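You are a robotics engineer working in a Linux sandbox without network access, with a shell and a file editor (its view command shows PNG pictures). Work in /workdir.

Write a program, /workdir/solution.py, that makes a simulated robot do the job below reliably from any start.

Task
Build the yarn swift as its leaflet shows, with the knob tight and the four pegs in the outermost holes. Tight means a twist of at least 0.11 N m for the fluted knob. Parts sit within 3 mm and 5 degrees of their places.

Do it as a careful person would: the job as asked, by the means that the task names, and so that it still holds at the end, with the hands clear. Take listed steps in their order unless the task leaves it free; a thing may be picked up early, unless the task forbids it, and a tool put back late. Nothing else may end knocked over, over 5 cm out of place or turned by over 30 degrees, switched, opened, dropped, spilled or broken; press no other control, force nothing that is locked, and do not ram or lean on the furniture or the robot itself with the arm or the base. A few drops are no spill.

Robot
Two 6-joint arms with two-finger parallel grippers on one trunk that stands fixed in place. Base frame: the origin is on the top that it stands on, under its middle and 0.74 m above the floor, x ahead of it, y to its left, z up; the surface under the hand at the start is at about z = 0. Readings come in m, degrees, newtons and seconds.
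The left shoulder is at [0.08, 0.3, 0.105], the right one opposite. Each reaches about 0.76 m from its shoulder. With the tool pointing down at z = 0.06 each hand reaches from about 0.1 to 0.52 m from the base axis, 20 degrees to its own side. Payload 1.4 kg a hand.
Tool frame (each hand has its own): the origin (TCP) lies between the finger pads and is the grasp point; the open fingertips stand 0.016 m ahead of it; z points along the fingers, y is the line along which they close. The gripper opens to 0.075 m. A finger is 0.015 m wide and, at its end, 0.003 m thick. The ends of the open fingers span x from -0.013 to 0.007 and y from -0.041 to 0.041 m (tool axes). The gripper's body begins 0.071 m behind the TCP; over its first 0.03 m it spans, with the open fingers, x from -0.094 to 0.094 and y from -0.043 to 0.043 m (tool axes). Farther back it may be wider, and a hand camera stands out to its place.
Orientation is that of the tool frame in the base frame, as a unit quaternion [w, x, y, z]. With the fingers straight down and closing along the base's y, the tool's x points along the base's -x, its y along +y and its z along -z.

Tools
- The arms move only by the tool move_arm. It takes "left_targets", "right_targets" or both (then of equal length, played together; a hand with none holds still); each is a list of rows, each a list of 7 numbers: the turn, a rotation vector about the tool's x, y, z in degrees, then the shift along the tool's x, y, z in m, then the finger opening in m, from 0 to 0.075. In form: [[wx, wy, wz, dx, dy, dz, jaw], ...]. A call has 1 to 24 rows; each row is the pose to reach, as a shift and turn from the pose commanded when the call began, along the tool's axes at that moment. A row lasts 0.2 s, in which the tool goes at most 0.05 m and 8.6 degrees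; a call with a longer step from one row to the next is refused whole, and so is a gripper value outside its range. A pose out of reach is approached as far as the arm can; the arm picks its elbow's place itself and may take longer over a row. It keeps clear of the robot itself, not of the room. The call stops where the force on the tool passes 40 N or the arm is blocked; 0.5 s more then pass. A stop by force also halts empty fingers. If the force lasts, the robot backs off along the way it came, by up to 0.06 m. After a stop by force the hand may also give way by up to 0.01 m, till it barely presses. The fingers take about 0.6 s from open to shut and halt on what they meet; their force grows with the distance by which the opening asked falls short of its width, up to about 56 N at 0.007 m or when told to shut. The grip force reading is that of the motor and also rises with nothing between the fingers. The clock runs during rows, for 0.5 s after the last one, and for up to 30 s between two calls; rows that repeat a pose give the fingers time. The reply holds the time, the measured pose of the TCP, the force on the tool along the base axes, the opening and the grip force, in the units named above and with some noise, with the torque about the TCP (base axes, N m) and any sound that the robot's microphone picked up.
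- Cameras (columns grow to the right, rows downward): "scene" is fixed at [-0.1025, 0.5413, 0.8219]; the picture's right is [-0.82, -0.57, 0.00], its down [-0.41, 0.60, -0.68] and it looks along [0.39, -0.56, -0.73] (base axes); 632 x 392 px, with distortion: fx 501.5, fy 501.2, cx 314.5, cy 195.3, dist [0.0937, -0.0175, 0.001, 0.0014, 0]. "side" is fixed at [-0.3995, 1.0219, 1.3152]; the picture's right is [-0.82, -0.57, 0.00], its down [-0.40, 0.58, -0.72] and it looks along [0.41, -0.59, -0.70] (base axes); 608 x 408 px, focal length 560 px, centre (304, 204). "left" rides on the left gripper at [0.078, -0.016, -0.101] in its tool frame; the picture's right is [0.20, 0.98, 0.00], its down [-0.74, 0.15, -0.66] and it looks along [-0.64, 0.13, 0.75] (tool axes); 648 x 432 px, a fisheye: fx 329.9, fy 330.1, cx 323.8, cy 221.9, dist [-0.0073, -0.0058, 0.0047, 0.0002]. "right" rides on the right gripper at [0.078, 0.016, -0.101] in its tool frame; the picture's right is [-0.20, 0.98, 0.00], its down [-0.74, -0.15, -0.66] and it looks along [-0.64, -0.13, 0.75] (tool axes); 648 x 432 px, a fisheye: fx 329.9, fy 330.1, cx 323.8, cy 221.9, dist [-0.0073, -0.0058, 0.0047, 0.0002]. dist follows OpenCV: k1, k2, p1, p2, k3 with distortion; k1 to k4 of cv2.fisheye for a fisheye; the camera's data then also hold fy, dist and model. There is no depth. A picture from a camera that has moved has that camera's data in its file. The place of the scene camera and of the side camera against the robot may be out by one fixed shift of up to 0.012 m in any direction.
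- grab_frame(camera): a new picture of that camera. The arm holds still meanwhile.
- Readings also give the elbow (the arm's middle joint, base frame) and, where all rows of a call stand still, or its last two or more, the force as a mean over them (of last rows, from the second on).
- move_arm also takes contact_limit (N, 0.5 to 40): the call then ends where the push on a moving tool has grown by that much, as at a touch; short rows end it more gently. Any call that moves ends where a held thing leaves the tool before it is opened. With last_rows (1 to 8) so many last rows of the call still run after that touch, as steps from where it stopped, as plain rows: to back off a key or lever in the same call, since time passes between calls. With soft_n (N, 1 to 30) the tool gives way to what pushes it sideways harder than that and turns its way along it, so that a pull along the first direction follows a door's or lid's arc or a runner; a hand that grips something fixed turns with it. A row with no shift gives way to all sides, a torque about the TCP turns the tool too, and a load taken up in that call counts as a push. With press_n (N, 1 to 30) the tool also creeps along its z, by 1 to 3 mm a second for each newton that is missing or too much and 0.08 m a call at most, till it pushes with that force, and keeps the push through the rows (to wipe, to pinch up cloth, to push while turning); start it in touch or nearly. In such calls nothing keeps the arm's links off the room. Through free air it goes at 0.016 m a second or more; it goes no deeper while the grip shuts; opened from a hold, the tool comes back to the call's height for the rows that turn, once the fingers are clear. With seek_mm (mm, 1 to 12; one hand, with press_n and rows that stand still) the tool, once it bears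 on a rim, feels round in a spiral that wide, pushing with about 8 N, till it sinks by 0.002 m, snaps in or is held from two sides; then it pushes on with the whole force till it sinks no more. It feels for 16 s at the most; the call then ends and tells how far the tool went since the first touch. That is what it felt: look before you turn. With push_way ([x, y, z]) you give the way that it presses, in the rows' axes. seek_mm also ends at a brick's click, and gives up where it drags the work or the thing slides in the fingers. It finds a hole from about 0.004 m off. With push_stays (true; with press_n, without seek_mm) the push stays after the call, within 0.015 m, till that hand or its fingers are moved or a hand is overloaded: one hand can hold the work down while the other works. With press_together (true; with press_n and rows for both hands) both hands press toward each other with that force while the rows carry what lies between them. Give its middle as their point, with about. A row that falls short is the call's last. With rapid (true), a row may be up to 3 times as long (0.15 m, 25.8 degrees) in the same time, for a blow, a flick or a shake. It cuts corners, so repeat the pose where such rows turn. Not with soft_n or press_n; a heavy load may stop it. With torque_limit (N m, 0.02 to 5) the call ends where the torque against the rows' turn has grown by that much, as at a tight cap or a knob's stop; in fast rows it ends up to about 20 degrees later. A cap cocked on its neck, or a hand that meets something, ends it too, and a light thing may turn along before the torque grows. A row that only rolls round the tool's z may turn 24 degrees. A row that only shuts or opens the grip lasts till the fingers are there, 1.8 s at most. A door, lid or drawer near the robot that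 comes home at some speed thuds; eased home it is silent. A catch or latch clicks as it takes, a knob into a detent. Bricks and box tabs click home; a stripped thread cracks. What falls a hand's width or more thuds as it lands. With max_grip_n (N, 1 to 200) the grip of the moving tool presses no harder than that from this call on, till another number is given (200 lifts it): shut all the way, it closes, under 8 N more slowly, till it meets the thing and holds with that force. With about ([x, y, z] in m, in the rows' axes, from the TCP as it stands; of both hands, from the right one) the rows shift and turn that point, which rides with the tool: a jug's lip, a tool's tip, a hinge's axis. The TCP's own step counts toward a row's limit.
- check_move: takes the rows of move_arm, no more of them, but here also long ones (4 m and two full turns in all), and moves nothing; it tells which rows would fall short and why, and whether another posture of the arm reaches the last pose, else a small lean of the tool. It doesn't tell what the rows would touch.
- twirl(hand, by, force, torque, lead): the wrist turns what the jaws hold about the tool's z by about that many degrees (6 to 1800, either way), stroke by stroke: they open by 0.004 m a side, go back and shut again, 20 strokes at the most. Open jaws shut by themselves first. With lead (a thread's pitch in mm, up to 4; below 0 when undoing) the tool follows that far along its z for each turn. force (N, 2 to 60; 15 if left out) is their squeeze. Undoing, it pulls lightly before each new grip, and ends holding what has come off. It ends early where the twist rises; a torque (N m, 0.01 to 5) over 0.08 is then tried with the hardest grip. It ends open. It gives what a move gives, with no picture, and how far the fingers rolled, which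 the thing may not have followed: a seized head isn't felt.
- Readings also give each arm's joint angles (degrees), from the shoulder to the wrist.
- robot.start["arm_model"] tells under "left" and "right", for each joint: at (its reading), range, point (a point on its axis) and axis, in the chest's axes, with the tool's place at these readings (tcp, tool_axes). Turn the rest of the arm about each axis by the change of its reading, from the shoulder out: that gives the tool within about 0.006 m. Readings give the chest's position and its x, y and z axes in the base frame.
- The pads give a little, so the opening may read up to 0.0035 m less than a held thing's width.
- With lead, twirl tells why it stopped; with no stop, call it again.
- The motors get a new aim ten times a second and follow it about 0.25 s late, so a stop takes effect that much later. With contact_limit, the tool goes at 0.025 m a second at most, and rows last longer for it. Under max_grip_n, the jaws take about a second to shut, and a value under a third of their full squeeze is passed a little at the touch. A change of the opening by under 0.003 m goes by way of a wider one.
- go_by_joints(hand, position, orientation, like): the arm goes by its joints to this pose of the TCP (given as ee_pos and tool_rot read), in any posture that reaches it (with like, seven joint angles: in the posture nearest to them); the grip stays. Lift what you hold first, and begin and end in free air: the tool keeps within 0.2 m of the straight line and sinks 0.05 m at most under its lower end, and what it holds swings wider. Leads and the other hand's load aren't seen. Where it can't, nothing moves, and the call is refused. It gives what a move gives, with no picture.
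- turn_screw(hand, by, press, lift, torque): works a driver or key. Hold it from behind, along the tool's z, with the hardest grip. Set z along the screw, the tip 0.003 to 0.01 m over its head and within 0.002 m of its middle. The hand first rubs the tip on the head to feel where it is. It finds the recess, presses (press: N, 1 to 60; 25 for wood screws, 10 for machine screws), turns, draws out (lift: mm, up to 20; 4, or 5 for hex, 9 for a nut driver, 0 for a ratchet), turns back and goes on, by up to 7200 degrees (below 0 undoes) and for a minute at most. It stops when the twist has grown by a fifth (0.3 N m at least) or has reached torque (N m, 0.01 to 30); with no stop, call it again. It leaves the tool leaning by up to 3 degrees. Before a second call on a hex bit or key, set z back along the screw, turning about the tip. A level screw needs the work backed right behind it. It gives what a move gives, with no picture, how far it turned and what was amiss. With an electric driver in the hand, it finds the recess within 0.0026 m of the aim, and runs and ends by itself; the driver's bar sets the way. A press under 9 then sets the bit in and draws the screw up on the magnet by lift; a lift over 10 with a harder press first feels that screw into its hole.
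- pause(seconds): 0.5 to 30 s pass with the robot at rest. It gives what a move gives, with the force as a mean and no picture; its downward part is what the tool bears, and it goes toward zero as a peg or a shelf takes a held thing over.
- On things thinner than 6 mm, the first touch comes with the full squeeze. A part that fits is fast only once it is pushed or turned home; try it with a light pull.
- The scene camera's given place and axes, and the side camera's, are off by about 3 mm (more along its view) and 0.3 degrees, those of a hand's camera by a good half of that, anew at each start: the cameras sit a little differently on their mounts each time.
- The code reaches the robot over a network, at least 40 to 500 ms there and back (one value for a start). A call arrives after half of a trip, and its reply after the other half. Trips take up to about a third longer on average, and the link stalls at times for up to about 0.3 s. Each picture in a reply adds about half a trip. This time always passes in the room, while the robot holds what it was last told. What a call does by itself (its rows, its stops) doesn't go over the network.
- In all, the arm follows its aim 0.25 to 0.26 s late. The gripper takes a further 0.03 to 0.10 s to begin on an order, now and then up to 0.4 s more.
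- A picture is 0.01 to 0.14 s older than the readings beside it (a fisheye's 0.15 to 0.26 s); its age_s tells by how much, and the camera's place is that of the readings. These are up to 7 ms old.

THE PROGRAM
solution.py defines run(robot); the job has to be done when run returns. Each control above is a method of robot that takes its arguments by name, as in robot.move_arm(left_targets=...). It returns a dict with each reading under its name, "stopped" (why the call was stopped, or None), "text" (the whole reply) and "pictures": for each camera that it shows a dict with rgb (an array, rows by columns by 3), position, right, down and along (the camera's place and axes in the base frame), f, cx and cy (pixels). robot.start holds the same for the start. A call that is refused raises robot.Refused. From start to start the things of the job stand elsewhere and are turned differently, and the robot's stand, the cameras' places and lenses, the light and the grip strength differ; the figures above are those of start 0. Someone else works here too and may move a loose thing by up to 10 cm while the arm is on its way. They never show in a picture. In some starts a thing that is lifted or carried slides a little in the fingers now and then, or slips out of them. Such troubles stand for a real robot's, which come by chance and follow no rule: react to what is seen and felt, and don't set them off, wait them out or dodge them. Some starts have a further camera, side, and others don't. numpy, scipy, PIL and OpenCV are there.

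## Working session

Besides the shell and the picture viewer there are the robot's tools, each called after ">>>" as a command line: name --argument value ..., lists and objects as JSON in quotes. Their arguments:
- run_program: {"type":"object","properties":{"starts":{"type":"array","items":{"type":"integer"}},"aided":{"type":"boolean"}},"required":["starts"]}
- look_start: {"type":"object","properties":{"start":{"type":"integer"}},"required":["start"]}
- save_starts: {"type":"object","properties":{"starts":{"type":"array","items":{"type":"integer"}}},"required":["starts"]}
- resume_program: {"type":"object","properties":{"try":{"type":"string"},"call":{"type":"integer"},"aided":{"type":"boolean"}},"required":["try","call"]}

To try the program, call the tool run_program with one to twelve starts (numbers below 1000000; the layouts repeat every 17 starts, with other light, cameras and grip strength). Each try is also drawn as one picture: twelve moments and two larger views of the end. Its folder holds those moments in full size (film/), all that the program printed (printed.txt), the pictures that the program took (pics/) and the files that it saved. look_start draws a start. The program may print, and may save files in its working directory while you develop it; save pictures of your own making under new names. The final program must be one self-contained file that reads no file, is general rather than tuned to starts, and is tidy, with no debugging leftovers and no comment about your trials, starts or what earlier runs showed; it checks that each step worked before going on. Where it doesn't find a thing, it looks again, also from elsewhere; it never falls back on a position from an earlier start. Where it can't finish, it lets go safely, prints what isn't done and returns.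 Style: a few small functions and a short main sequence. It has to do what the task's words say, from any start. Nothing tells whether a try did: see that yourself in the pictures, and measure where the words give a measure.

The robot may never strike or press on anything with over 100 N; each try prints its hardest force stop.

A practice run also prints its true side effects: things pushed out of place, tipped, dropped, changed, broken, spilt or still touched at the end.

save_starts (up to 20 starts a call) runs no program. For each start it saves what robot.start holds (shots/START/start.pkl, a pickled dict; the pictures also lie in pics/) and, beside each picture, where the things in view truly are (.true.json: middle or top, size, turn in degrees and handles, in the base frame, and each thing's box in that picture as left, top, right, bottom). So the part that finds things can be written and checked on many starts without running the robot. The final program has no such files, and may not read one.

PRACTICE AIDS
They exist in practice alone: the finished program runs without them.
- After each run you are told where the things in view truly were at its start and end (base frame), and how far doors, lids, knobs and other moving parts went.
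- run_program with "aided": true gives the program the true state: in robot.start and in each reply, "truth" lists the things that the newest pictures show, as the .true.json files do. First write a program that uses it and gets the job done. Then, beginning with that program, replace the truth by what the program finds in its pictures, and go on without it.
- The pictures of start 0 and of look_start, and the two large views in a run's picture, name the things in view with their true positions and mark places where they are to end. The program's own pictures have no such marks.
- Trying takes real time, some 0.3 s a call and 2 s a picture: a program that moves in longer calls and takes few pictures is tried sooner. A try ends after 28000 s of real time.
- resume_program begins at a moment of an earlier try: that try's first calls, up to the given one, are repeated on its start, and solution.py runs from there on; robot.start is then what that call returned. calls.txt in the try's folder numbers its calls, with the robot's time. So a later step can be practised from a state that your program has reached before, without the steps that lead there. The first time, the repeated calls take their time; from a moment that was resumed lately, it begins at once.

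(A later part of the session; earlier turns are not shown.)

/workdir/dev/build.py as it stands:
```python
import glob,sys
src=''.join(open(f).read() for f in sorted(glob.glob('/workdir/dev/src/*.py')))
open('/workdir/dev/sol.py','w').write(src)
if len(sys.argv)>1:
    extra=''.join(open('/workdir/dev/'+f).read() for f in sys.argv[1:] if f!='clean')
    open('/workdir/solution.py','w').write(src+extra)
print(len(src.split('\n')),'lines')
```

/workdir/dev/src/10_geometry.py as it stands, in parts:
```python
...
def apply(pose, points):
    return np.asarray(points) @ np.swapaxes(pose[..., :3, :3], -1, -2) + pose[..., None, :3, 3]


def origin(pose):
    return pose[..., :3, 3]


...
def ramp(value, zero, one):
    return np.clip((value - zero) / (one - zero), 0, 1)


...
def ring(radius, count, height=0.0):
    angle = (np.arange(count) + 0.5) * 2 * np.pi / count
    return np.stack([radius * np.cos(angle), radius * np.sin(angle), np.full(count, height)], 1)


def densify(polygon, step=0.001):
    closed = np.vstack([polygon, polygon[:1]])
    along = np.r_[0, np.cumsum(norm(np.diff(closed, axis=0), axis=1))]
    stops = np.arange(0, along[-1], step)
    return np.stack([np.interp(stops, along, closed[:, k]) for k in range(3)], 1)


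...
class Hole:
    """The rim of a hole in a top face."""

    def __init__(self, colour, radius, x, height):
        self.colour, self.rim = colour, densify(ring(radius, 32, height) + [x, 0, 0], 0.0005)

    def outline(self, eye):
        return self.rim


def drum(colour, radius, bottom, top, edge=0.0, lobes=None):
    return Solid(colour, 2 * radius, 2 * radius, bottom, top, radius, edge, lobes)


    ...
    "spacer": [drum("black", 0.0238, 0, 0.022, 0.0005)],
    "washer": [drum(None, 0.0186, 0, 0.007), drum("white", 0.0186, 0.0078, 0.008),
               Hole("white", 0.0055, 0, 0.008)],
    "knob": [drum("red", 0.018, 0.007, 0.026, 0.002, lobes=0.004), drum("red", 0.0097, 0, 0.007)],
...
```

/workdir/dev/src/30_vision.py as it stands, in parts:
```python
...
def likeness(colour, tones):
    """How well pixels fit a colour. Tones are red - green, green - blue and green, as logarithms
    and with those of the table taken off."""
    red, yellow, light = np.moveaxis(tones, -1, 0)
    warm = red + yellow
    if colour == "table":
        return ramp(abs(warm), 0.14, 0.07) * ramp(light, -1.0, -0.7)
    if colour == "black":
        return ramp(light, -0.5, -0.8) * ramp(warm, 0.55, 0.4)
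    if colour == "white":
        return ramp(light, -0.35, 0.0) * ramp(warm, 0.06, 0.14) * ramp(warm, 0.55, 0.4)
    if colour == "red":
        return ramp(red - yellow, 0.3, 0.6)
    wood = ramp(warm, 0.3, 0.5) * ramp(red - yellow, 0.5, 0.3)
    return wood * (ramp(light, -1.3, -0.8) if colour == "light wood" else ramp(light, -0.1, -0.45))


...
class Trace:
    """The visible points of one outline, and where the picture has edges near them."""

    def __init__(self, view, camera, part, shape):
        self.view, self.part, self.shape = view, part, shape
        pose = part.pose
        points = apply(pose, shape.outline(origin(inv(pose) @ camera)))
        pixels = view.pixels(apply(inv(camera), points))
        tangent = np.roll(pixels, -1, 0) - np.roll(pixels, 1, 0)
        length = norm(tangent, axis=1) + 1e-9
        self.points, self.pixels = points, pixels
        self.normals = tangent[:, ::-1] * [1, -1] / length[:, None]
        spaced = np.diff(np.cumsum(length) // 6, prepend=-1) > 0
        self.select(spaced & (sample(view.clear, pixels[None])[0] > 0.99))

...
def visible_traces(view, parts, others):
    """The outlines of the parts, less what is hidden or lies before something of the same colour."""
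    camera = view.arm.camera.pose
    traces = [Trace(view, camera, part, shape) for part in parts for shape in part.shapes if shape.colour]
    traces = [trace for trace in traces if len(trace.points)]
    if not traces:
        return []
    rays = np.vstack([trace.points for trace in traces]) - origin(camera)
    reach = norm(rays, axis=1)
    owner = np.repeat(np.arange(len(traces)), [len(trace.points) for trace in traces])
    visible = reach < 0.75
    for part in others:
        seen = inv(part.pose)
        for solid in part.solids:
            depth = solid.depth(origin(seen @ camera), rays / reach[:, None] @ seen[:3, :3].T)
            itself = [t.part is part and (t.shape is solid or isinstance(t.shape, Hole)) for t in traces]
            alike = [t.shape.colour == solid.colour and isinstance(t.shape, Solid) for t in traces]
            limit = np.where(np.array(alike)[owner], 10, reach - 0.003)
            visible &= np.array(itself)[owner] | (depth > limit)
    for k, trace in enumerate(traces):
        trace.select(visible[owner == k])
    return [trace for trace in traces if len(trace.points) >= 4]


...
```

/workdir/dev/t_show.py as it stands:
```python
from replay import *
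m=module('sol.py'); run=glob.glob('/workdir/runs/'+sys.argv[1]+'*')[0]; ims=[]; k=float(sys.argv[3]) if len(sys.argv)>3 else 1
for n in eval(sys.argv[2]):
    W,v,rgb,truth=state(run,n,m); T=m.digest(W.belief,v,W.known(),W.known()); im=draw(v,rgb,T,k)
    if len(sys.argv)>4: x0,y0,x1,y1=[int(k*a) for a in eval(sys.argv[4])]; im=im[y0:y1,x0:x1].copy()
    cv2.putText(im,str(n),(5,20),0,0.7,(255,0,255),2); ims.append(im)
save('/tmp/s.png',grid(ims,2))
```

View /tmp/s.png

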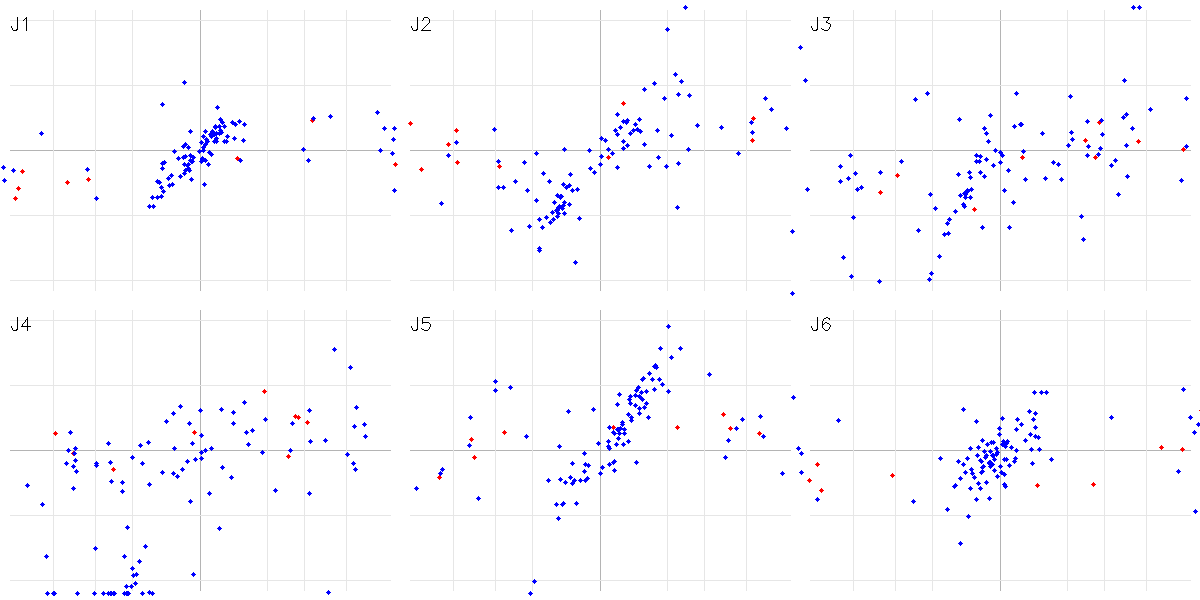

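```bash
cd /workdir/dev; sed -n '24,135p' ../runs/019_start48/trace.txt | grep -v LOOK | cut -c1-150
```

```text
 29    73 l park>travel 17 tcp [146.1 447.5 200.3] lag [0.2 -0.1 0.1 0.1 0.1 -0.3] miss [1.1 0.3 0.3] w 0.0 
 29    73 === PICK spacer right [175.8 -193.2 -0.0] posture [42.67 0.16 0.02 -42.55 10.01 -0.01]
 30    76 r pick>travel 8 tcp [176.2 -192.3 69.5] lag [-0.3 -0.1 0.4 -0.3 0.2 -0.5] miss [0.4 0.9 1.5] w 73.6 
 32    78 r pick>settle 4 tcp [175.9 -191.7 43.9] lag [-0.3 -0.1 0.3 -0.0 0.1 -0.3] miss [0.7 1.3 0.8] w 73.6 
 34    81 r pick>settle 4 tcp [176.0 -191.7 19.0] lag [-0.3 0.0 0.2 -0.1 0.1 -0.1] miss [0.5 1.0 1.0] w 73.6 
 35    82 r pick>settle 3 tcp [175.6 -192.6 17.7] lag [-0.2 0.1 0.1 0.0 0.1 0.0] miss [0.1 0.0 -0.2] w 73.6 
 36    84 r pick>set_jaw 3 tcp [176.0 -192.2 17.9] lag [-0.0 0.0 0.2 0.1 -0.2 0.2] miss [0.5 0.4 -0.1] w 43.9 
 37    86 r pick>settle 6 tcp [174.2 -193.6 65.2] lag [-0.1 0.2 -0.5 0.3 -0.1 0.0] miss [-1.3 -0.9 -2.8] w 43.9 
 38    87 r pick>settle 3 tcp [175.3 -192.9 68.0] lag [0.1 0.1 -0.3 0.1 -0.2 0.2] miss [-0.2 -0.2 0.1] w 43.9 
 39    87 === PUT spacer right [329.1 -168.9 26.2] posture [25.91 0.30 0.04 4.48 10.91 0.48]
 40    92 r put>travel 16 tcp [329.3 -171.3 120.8] lag [0.1 0.2 -0.3 0.1 0.2 -0.0] miss [0.4 -1.8 0.4] w 43.9 
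 42    95 r put>settle 3 tcp [329.7 -170.5 120.1] lag [0.2 -0.6 0.4 -0.3 0.0 0.2] miss [2.0 -1.2 -0.1] w 43.9 
 43    96 r put>settle 3 tcp [327.5 -170.3 119.7] lag [0.2 -0.3 0.0 -0.1 0.1 0.1] miss [-0.2 -0.9 -0.4] w 43.9 
 45    98 r put>settle 3 tcp [327.9 -170.5 112.2] lag [0.2 -0.4 0.2 -0.2 0.3 0.2] miss [0.2 -1.2 -0.0] w 43.9 
 46    99 r put>settle 3 tcp [327.7 -169.3 112.0] lag [0.1 -0.4 0.2 -0.2 0.4 0.1] miss [0.0 0.1 -0.2] w 43.9 
 48   102 r put>settle 3 tcp [327.7 -169.2 112.0] lag [0.1 -0.4 0.2 -0.2 0.4 0.1] miss [0.1 0.2 -0.3] w 43.9 
 49   103 r put 4 tcp [327.5 -168.9 101.0] lag [-0.0 -0.2 0.1 -0.1 0.5 -0.1] miss [-0.2 0.5 0.6] w 43.9 
 50   106 r put 11 tcp [327.6 -168.3 44.7] lag [-0.1 0.2 0.3 -0.4 0.5 -0.2] miss [-0.2 0.9 3.2] w 43.9 
 51   108 r put 3 tcp [327.8 -168.8 44.8] lag [0.0 -0.0 -0.1 0.2 0.4 -0.0] miss [0.1 0.7 0.4] w 43.9 
 52   109 r put>set_jaw 3 tcp [328.1 -168.5 45.7] lag [0.0 -0.2 0.3 -0.1 0.3 -0.2] miss [0.4 1.0 1.3] w 74.0 
 53   111 r put 8 tcp [327.0 -168.2 119.5] lag [0.1 -0.3 -0.1 0.1 -0.1 0.0] miss [-0.7 1.1 -0.9] w 74.0 
 54   111 === PICK lower arm right [356.9 140.0 -0.2] posture [59.17 0.51 0.02 -59.92 29.99 -0.12]
 55   118 r pick>travel 18 tcp [322.8 139.5 69.4] lag [0.1 0.8 -1.2 0.8 -0.3 -0.0] miss [-0.4 -0.4 1.1] w 59.8 
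 57   121 r pick>settle 4 tcp [323.5 139.9 43.7] lag [0.1 0.1 0.0 -0.0 -0.4 0.3] miss [0.1 -0.2 0.7] w 59.8 
 59   123 r pick>settle 4 tcp [324.2 141.3 22.3] lag [0.1 0.2 0.5 -0.3 -0.3 0.2] miss [0.5 1.1 4.3] w 59.8 
 60   125 r pick>settle 3 tcp [323.6 139.4 16.1] lag [0.1 0.1 0.1 0.1 -0.4 0.3] miss [-0.1 -0.4 -1.8] w 59.8 
 61   126 r pick>settle 3 tcp [323.7 138.8 17.7] lag [0.1 0.2 0.2 -0.2 -0.2 0.0] miss [0.1 -1.1 -0.2] w 59.8 
 62   127 r pick>settle 3 tcp [324.6 140.0 16.8] lag [0.2 -0.1 0.4 -0.2 -0.2 0.2] miss [0.9 0.2 -1.1] w 59.8 
 63   129 r pick>settle 3 tcp [323.8 139.6 16.4] lag [0.2 0.0 -0.1 0.3 -0.2 0.4] miss [0.1 -0.2 -1.5] w 59.8 
 64   130 r pick>set_jaw 3 tcp [324.0 139.9 16.2] lag [0.2 -0.1 0.1 0.3 -0.2 0.4] miss [0.2 0.2 -0.5] w 33.7 
 65   132 r pick>settle 6 tcp [320.8 136.5 63.3] lag [0.1 -0.1 -0.8 -0.2 -0.4 0.4] miss [-3.0 -3.5 -4.9] w 33.7 
 66   134 r pick>settle 3 tcp [322.6 139.4 65.5] lag [0.1 -0.9 0.4 -1.1 -0.4 0.0] miss [-1.0 -0.4 -2.4] w 33.7 
 67   134 === PUT lower arm right [328.2 -168.5 48.8] posture [22.72 0.27 0.06 31.68 29.77 1.30]
 68   140 r put>travel 13 tcp [264.2 -29.5 186.4] lag [0.0 -0.8 -0.1 -1.3 -0.5 -0.0] miss [-2.2 -1.2 -2.8] w 33.7 
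 69   143 r put>travel 13 tcp [308.0 -196.1 117.9] lag [-0.1 -0.4 -0.2 -0.8 0.4 -0.2] miss [-1.5 -1.2 -0.8] w 33.7 
 71   146 r put>settle 3 tcp [307.1 -196.2 117.5] lag [-0.2 -0.3 -0.2 -1.2 0.4 0.1] miss [-2.8 -1.7 -0.6] w 33.7 
 72   148 r put>settle 3 tcp [309.5 -195.2 117.3] lag [-0.1 -0.4 -0.3 -1.1 0.5 0.1] miss [-0.4 -0.7 -0.8] w 33.7 
 73   149 r put>settle 3 tcp [309.5 -195.1 117.3] lag [-0.1 -0.4 -0.3 -1.2 0.6 0.0] miss [-0.4 -0.6 -0.8] w 33.7 
 74   150 r put>settle 3 tcp [310.9 -194.4 118.0] lag [-0.1 -0.4 -0.4 -0.8 0.6 -0.0] miss [1.0 0.1 -0.1] w 33.7 
 75   152 r put>settle 3 tcp [308.7 -195.0 117.7] lag [-0.1 -0.4 -0.5 -1.1 0.6 0.1] miss [-1.2 -0.4 -0.4] w 33.7 
 77   154 r put>settle 3 tcp [310.3 -194.5 111.8] lag [-0.1 -0.5 0.1 -1.5 0.8 -0.1] miss [0.4 0.0 1.7] w 33.7 
 78   156 r put>settle 3 tcp [309.2 -194.2 109.2] lag [-0.1 -0.5 -0.2 -1.4 0.5 -0.1] miss [-0.7 0.3 -0.9] w 33.7 
 79   157 r put>settle 3 tcp [309.6 -194.3 109.2] lag [-0.0 -0.5 -0.4 -1.1 0.4 -0.3] miss [-0.3 0.2 -0.9] w 33.7 
 80   159 r put>settle 3 tcp [309.7 -194.5 109.4] lag [-0.0 -0.5 -0.6 -1.0 0.4 -0.1] miss [-0.2 -0.0 -0.7] w 33.7 
 81   160 r put>settle 3 tcp [309.5 -194.2 109.4] lag [-0.1 -0.5 -0.6 -1.0 0.4 -0.3] miss [-0.3 0.3 -0.7] w 33.7 
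 84   165 r put>settle 4 tcp [311.4 -197.3 112.3] lag [-0.4 -0.6 -0.2 -1.8 0.6 -0.1] miss [-1.8 0.4 0.6] w 33.7 
 85   166 r put>settle 3 tcp [311.2 -197.4 111.9] lag [-0.4 -0.2 -0.6 -1.7 0.5 -0.1] miss [-1.9 0.3 0.2] w 33.7 
 86   167 r put>settle 3 tcp [311.3 -197.4 111.9] lag [-0.4 0.1 -0.8 -1.7 0.3 -0.1] miss [-1.7 0.3 0.2] w 33.7 
 87   169 r put>settle 3 tcp [311.5 -197.2 111.2] lag [-0.4 0.1 -1.0 -1.8 -0.1 -0.2] miss [-1.6 0.5 -0.5] w 33.7 
 88   170 r put>settle 3 tcp [311.6 -197.3 111.1] lag [-0.2 0.1 -1.0 -2.0 -0.5 -0.3] miss [-1.5 0.4 -0.6] w 33.7 
 89   172 r put 4 tcp [312.0 -196.3 101.8] lag [-0.2 0.0 -0.5 -2.6 -1.0 -0.5] miss [-1.1 1.5 2.1] w 33.7 
 90   174 r put 8 tcp [309.5 -197.4 91.6] lag [0.5 3.4 2.8 -7.8 -1.9 -0.7] miss [-3.5 0.1 28.9] w 33.7 
 91   176 r put 7 tcp [320.8 -199.5 121.7] lag [-0.1 -0.4 -0.3 -1.1 0.5 -0.1] miss [7.6 -1.8 2.0] w 33.7 
 91   176 === PUT lower arm right [328.0 -167.4 48.8] posture [22.00 0.27 0.07 28.92 32.96 3.09]
 92   178 r put>travel 3 tcp [320.8 -199.5 121.7] lag [-0.1 -0.5 -0.3 -1.1 0.4 -0.0] miss [7.7 -1.8 2.0] w 33.7 
 94   181 r put>settle 4 tcp [321.1 -200.7 121.4] lag [-0.1 -0.5 -0.4 -0.9 0.6 -0.1] miss [8.1 -2.0 1.7] w 33.7 
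 95   182 r put>settle 3 tcp [314.4 -199.7 119.9] lag [-0.1 -0.4 -0.4 -1.0 0.8 -0.1] miss [1.4 -1.0 0.3] w 33.7 
 96   184 r put>settle 3 tcp [313.9 -199.1 120.0] lag [-0.1 -0.4 -0.4 -0.9 1.0 -0.1] miss [1.0 -0.4 0.4] w 33.7 
 97   185 r put>settle 3 tcp [312.1 -198.9 119.2] lag [0.0 -0.5 -0.3 -1.2 0.7 0.1] miss [-0.8 -0.2 -0.4] w 33.7 
 99   188 r put>settle 5 tcp [311.4 -195.6 112.7] lag [0.0 0.2 -1.0 -0.3 0.5 -0.3] miss [-0.9 0.5 -0.3] w 33.7 
100   190 r put>settle 3 tcp [312.4 -195.9 113.5] lag [0.1 -0.1 -0.6 -0.6 0.4 -0.2] miss [0.4 0.2 0.5] w 33.7 
102   192 r put>settle 3 tcp [312.2 -195.9 113.8] lag [0.1 -0.1 -0.5 -0.7 0.6 0.1] miss [0.4 -0.3 0.7] w 33.7 
103   194 r put>settle 3 tcp [312.0 -195.7 113.8] lag [0.1 -0.3 -0.3 -1.0 0.5 0.1] miss [0.2 -0.1 0.7] w 33.7 
104   195 r put>settle 3 tcp [312.3 -195.6 113.8] lag [0.1 -0.4 -0.1 -1.1 0.5 0.2] miss [0.5 0.0 0.7] w 33.7 
105   196 r put>settle 3 tcp [311.3 -195.4 112.5] lag [0.1 -0.5 -0.2 -1.1 0.4 0.2] miss [-0.5 0.3 -0.7] w 33.7 
106   198 r put>settle 3 tcp [311.7 -195.5 112.2] lag [0.1 -0.2 -0.6 -0.6 0.4 -0.0] miss [-0.0 0.2 -1.0] w 33.7 
107   199 r put 4 tcp [310.5 -195.1 101.3] lag [-0.0 -0.0 -0.7 -0.8 0.3 0.0] miss [-1.3 0.5 0.2] w 33.7 
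108   202 r put 8 tcp [309.8 -195.3 69.7] lag [0.1 0.4 0.2 -2.1 0.1 -0.1] miss [-2.1 0.2 5.6] w 33.7 
109   203 r put 3 tcp [310.0 -195.6 69.9] lag [0.3 0.2 -0.4 -1.4 -0.1 0.0] miss [-1.7 0.0 2.7] w 33.7 
110   204 r put>set_jaw 3 tcp [314.3 -194.0 70.9] lag [0.2 0.2 -0.3 -0.3 -0.0 -0.2] miss [2.6 1.6 3.7] w 59.7 
111   206 r put 6 tcp [315.8 -192.7 124.5] lag [0.1 -0.1 -0.2 0.2 -0.2 -0.1] miss [4.0 2.8 3.4] w 59.7 
112   206 === PICK upper arm right [437.4 -491.0 -0.1] posture [-24.29 0.45 0.02 36.10 10.06 -0.10]
113   211 r pick>travel 13 tcp [468.7 -482.1 69.2] lag [-0.2 0.5 -0.6 0.2 -0.2 -0.4] miss [-0.4 2.9 1.2] w 59.7 
115   213 r pick>settle 4 tcp [469.2 -483.2 42.3] lag [-0.3 -0.0 -0.2 0.1 0.0 -0.4] miss [0.6 2.6 -0.9] w 59.7 
116   215 r pick>settle 3 tcp [468.1 -484.1 42.1] lag [-0.4 0.2 -0.6 0.4 0.0 -0.5] miss [-0.5 1.5 -0.9] w 59.7 
118   217 r pick>settle 4 tcp [468.7 -485.7 22.2] lag [-0.3 0.5 -0.1 -0.2 0.0 -0.3] miss [0.1 0.3 4.0] w 59.7 
119   218 r pick>settle 3 tcp [468.6 -485.9 19.6] lag [-0.3 0.9 -0.6 0.3 0.1 -0.2] miss [-0.0 -0.0 1.6] w 59.7 
120   220 r pick>settle 3 tcp [468.2 -485.8 16.3] lag [-0.2 0.6 -0.5 0.1 -0.1 -0.1] miss [-0.4 0.1 -1.7] w 59.7 
121   221 r pick>settle 3 tcp [469.1 -486.4 17.4] lag [-0.1 0.2 0.2 -0.3 -0.3 0.0] miss [0.5 -0.6 -0.6] w 59.7 
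122   223 r pick>set_jaw 3 tcp [469.2 -486.8 16.3] lag [-0.1 0.3 -0.2 0.2 -0.1 -0.1] miss [0.6 -1.0 -1.7] w 33.7 
123   225 r pick>settle 6 tcp [467.9 -486.0 59.0] lag [-0.2 -0.3 -1.0 0.6 -0.1 -0.1] miss [-0.8 -0.0 -9.1] w 33.7 
124   226 r pick>settle 3 tcp [469.2 -487.0 68.4] lag [-0.0 -0.8 0.4 -0.3 -0.2 0.1] miss [0.6 -1.1 0.5] w 33.7 
125   226 === PUT upper arm right [327.9 -168.1 48.2] posture [20.82 0.31 0.06 -57.33 10.28 0.33]
126   232 r put>travel 15 tcp [354.5 -401.2 184.0] lag [0.1 -0.3 -0.5 0.1 -0.3 0.2] miss [-0.8 -0.5 0.5] w 33.7 
127   236 r put>travel 14 tcp [355.2 -190.6 120.5] lag [-0.0 -0.0 -0.3 0.2 0.5 0.2] miss [1.6 -2.0 2.7] w 33.7 
129   238 r put>settle 3 tcp [355.7 -190.3 119.3] lag [0.2 -0.4 -0.0 -0.3 0.3 -0.1] miss [1.5 -2.8 2.2] w 33.7 
130   240 r put>settle 3 tcp [354.9 -188.0 116.2] lag [0.1 -0.6 -0.1 -0.1 0.5 -0.0] miss [0.7 -0.5 -0.9] w 33.7 
131   241 r put>settle 3 tcp [354.7 -187.2 116.6] lag [0.0 -0.8 -0.0 -0.1 0.5 -0.1] miss [0.5 0.3 -0.6] w 33.7 
133   243 r put>settle 3 tcp [354.4 -187.3 109.7] lag [0.2 -0.5 -0.0 -0.1 0.0 0.0] miss [0.1 0.5 0.6] w 33.7 
```

```bash
cd /workdir/dev; python - <<'EOF'
import re
def sub(f,a,b,cnt=1):
    s=open('src/'+f).read()
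    assert a in s,(f,a[:60])
    open('src/'+f,'w').write(s.replace(a,b,cnt))
# geometry
sub('10_geometry.py','''    """The rim of a hole in a top face."""

    def __init__(self, colour, radius, x, height):
        self.colour, self.rim = colour, densify(ring(radius, 32, height) + [x, 0, 0], 0.0005)

    def outline(self, eye):
        return self.rim
''','''    """The rim of a hole in a top face or, with a depth, what can be seen through the hole."""

    def __init__(self, colour, radius, x, height, depth=0.0):
        self.colour, self.radius, self.depth = colour, radius, depth
        self.middle, self.rim = np.array([x, 0, height]), ring(radius, 64)

    def outline(self, eye):
        eye = eye - self.middle
        wall_seen = self.rim @ eye < self.radius ** 2
        points = self.rim - np.outer(wall_seen, [0, 0, self.depth])
        other_end = np.where(wall_seen, 0, -self.depth)
        passing = eye + (points - eye) * ((other_end - eye[Z]) / (points[:, Z] - eye[Z]))[:, None]
        return self.middle + points[norm(passing[:, :2], axis=1) < 1.001 * self.radius]
''')
sub('10_geometry.py','''    "washer": [drum(None, 0.0186, 0, 0.007), drum("white", 0.0186, 0.0078, 0.008),
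               Hole("white", 0.0055, 0, 0.008)],''','''    "washer": [drum("white", 0.0186, 0, 0.008, 0.001), Hole("white", 0.0055, 0, 0.0075, 0.007)],''')
# vision
sub('30_vision.py','''        return ramp(light, -0.35, 0.0) * ramp(warm, 0.06, 0.14) * ramp(warm, 0.55, 0.4)''',
'''        return (ramp(light, -1.3, -0.9) + ramp(light, -0.35, 0)) / 2 * ramp(warm, 0.06, 0.14) * ramp(warm, 0.55, 0.4)''')
sub('30_vision.py','''    def __init__(self, view, camera, part, shape):
        self.view, self.part, self.shape = view, part, shape
        pose = part.pose
        points = apply(pose, shape.outline(origin(inv(pose) @ camera)))
        pixels''','''    def __init__(self, view, camera, part, shape, points):
        self.view, self.part, self.shape = view, part, shape
        pixels''')
sub('30_vision.py','''    camera = view.arm.camera.pose
    traces = [Trace(view, camera, part, shape) for part in parts for shape in part.shapes if shape.colour]
    traces = [trace''','''    camera, traces = view.arm.camera.pose, []
    for part in parts:
        pose = part.pose
        outlines = [(shape, shape.outline(origin(inv(pose) @ camera))) for shape in part.shapes if shape.colour]
        traces += [Trace(view, camera, part, shape, apply(pose, points)) for shape, points in outlines if len(points)]
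    traces = [trace''')
EOF
python build.py; export OMP_NUM_THREADS=1 OPENBLAS_NUM_THREADS=1; cat t_det.py; python t_show.py 019 "[147,152,156,162]" 3 "(220,90,440,250)"
```

```text
1523 lines
import sys; sys.path.insert(0,'/workdir/dev')
from off import *
def build(s,verbose=True):
    start,pics,T=survey_log(s); W=World(start); arms={a.name:a for a in W.arms}; tone={}; V=[]; t0=time.time()
    for i,(n,p) in enumerate(pics):
        if i==6: continue
        v=View(arms[n],p,0,tone.get(n)); tone[n]=v.table; V.append(v)
    out=[]
    for p in W.parts[:7]:
        ok=W.find(p,V); out.append(f"{p.kind[:5]}{'' if ok else ' FAIL'} {int(100*max(W.debug))}")
    t1=time.time()
    W.tell_arms_apart(V); out.append(str(tuple(map(int,W.debug))))
    err=[]
    for p in W.parts[:7]:
        t=[t for t in T if KIND.get(t['name'])==p.kind]
        if t: err.append(((origin(p.pose)-origin(true_pose(t[0])))[:2]*1000).round(0).astype(int).tolist())
    t2=time.time(); W.room=Room(V,W.known(),origin(W.foot.pose))
    if verbose: print(s,' '.join(out),' '.join('%d,%d'%tuple(x) for x in err),np.round([t1-t0,t2-t1,time.time()-t2],1),flush=True)
    return W,V,T
def roomim(W):
    im=np.full(GRID.shape[:2]+(3,),230,np.uint8)
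    for m,c in zip(W.room.low+[W.room.tall,W.room.walls],((150,200,150),(200,160,80),(120,60,60),(60,60,60))): im[m<0]=c
    for p in W.known():
        for so in p.solids: im[so.distance(apply(inv(p.pose),np.dstack([GRID,0*GRID[...,0]]))*[1,1,0]+so.middle)<0]=(0,0,200)
    return im[::-1,::-1].copy()
if __name__=='__main__':
    ims=[]
    for s in eval(sys.argv[1]):
        W,V,T=build(s); im=roomim(W); cv2.putText(im,str(s%17),(5,25),0,0.9,(0,0,0),2); ims.append(im)
        pickle.dump(W,open(f'/tmp/w{s%17}.pkl','wb'))
    save(sys.argv[2],grid(ims,3))
```

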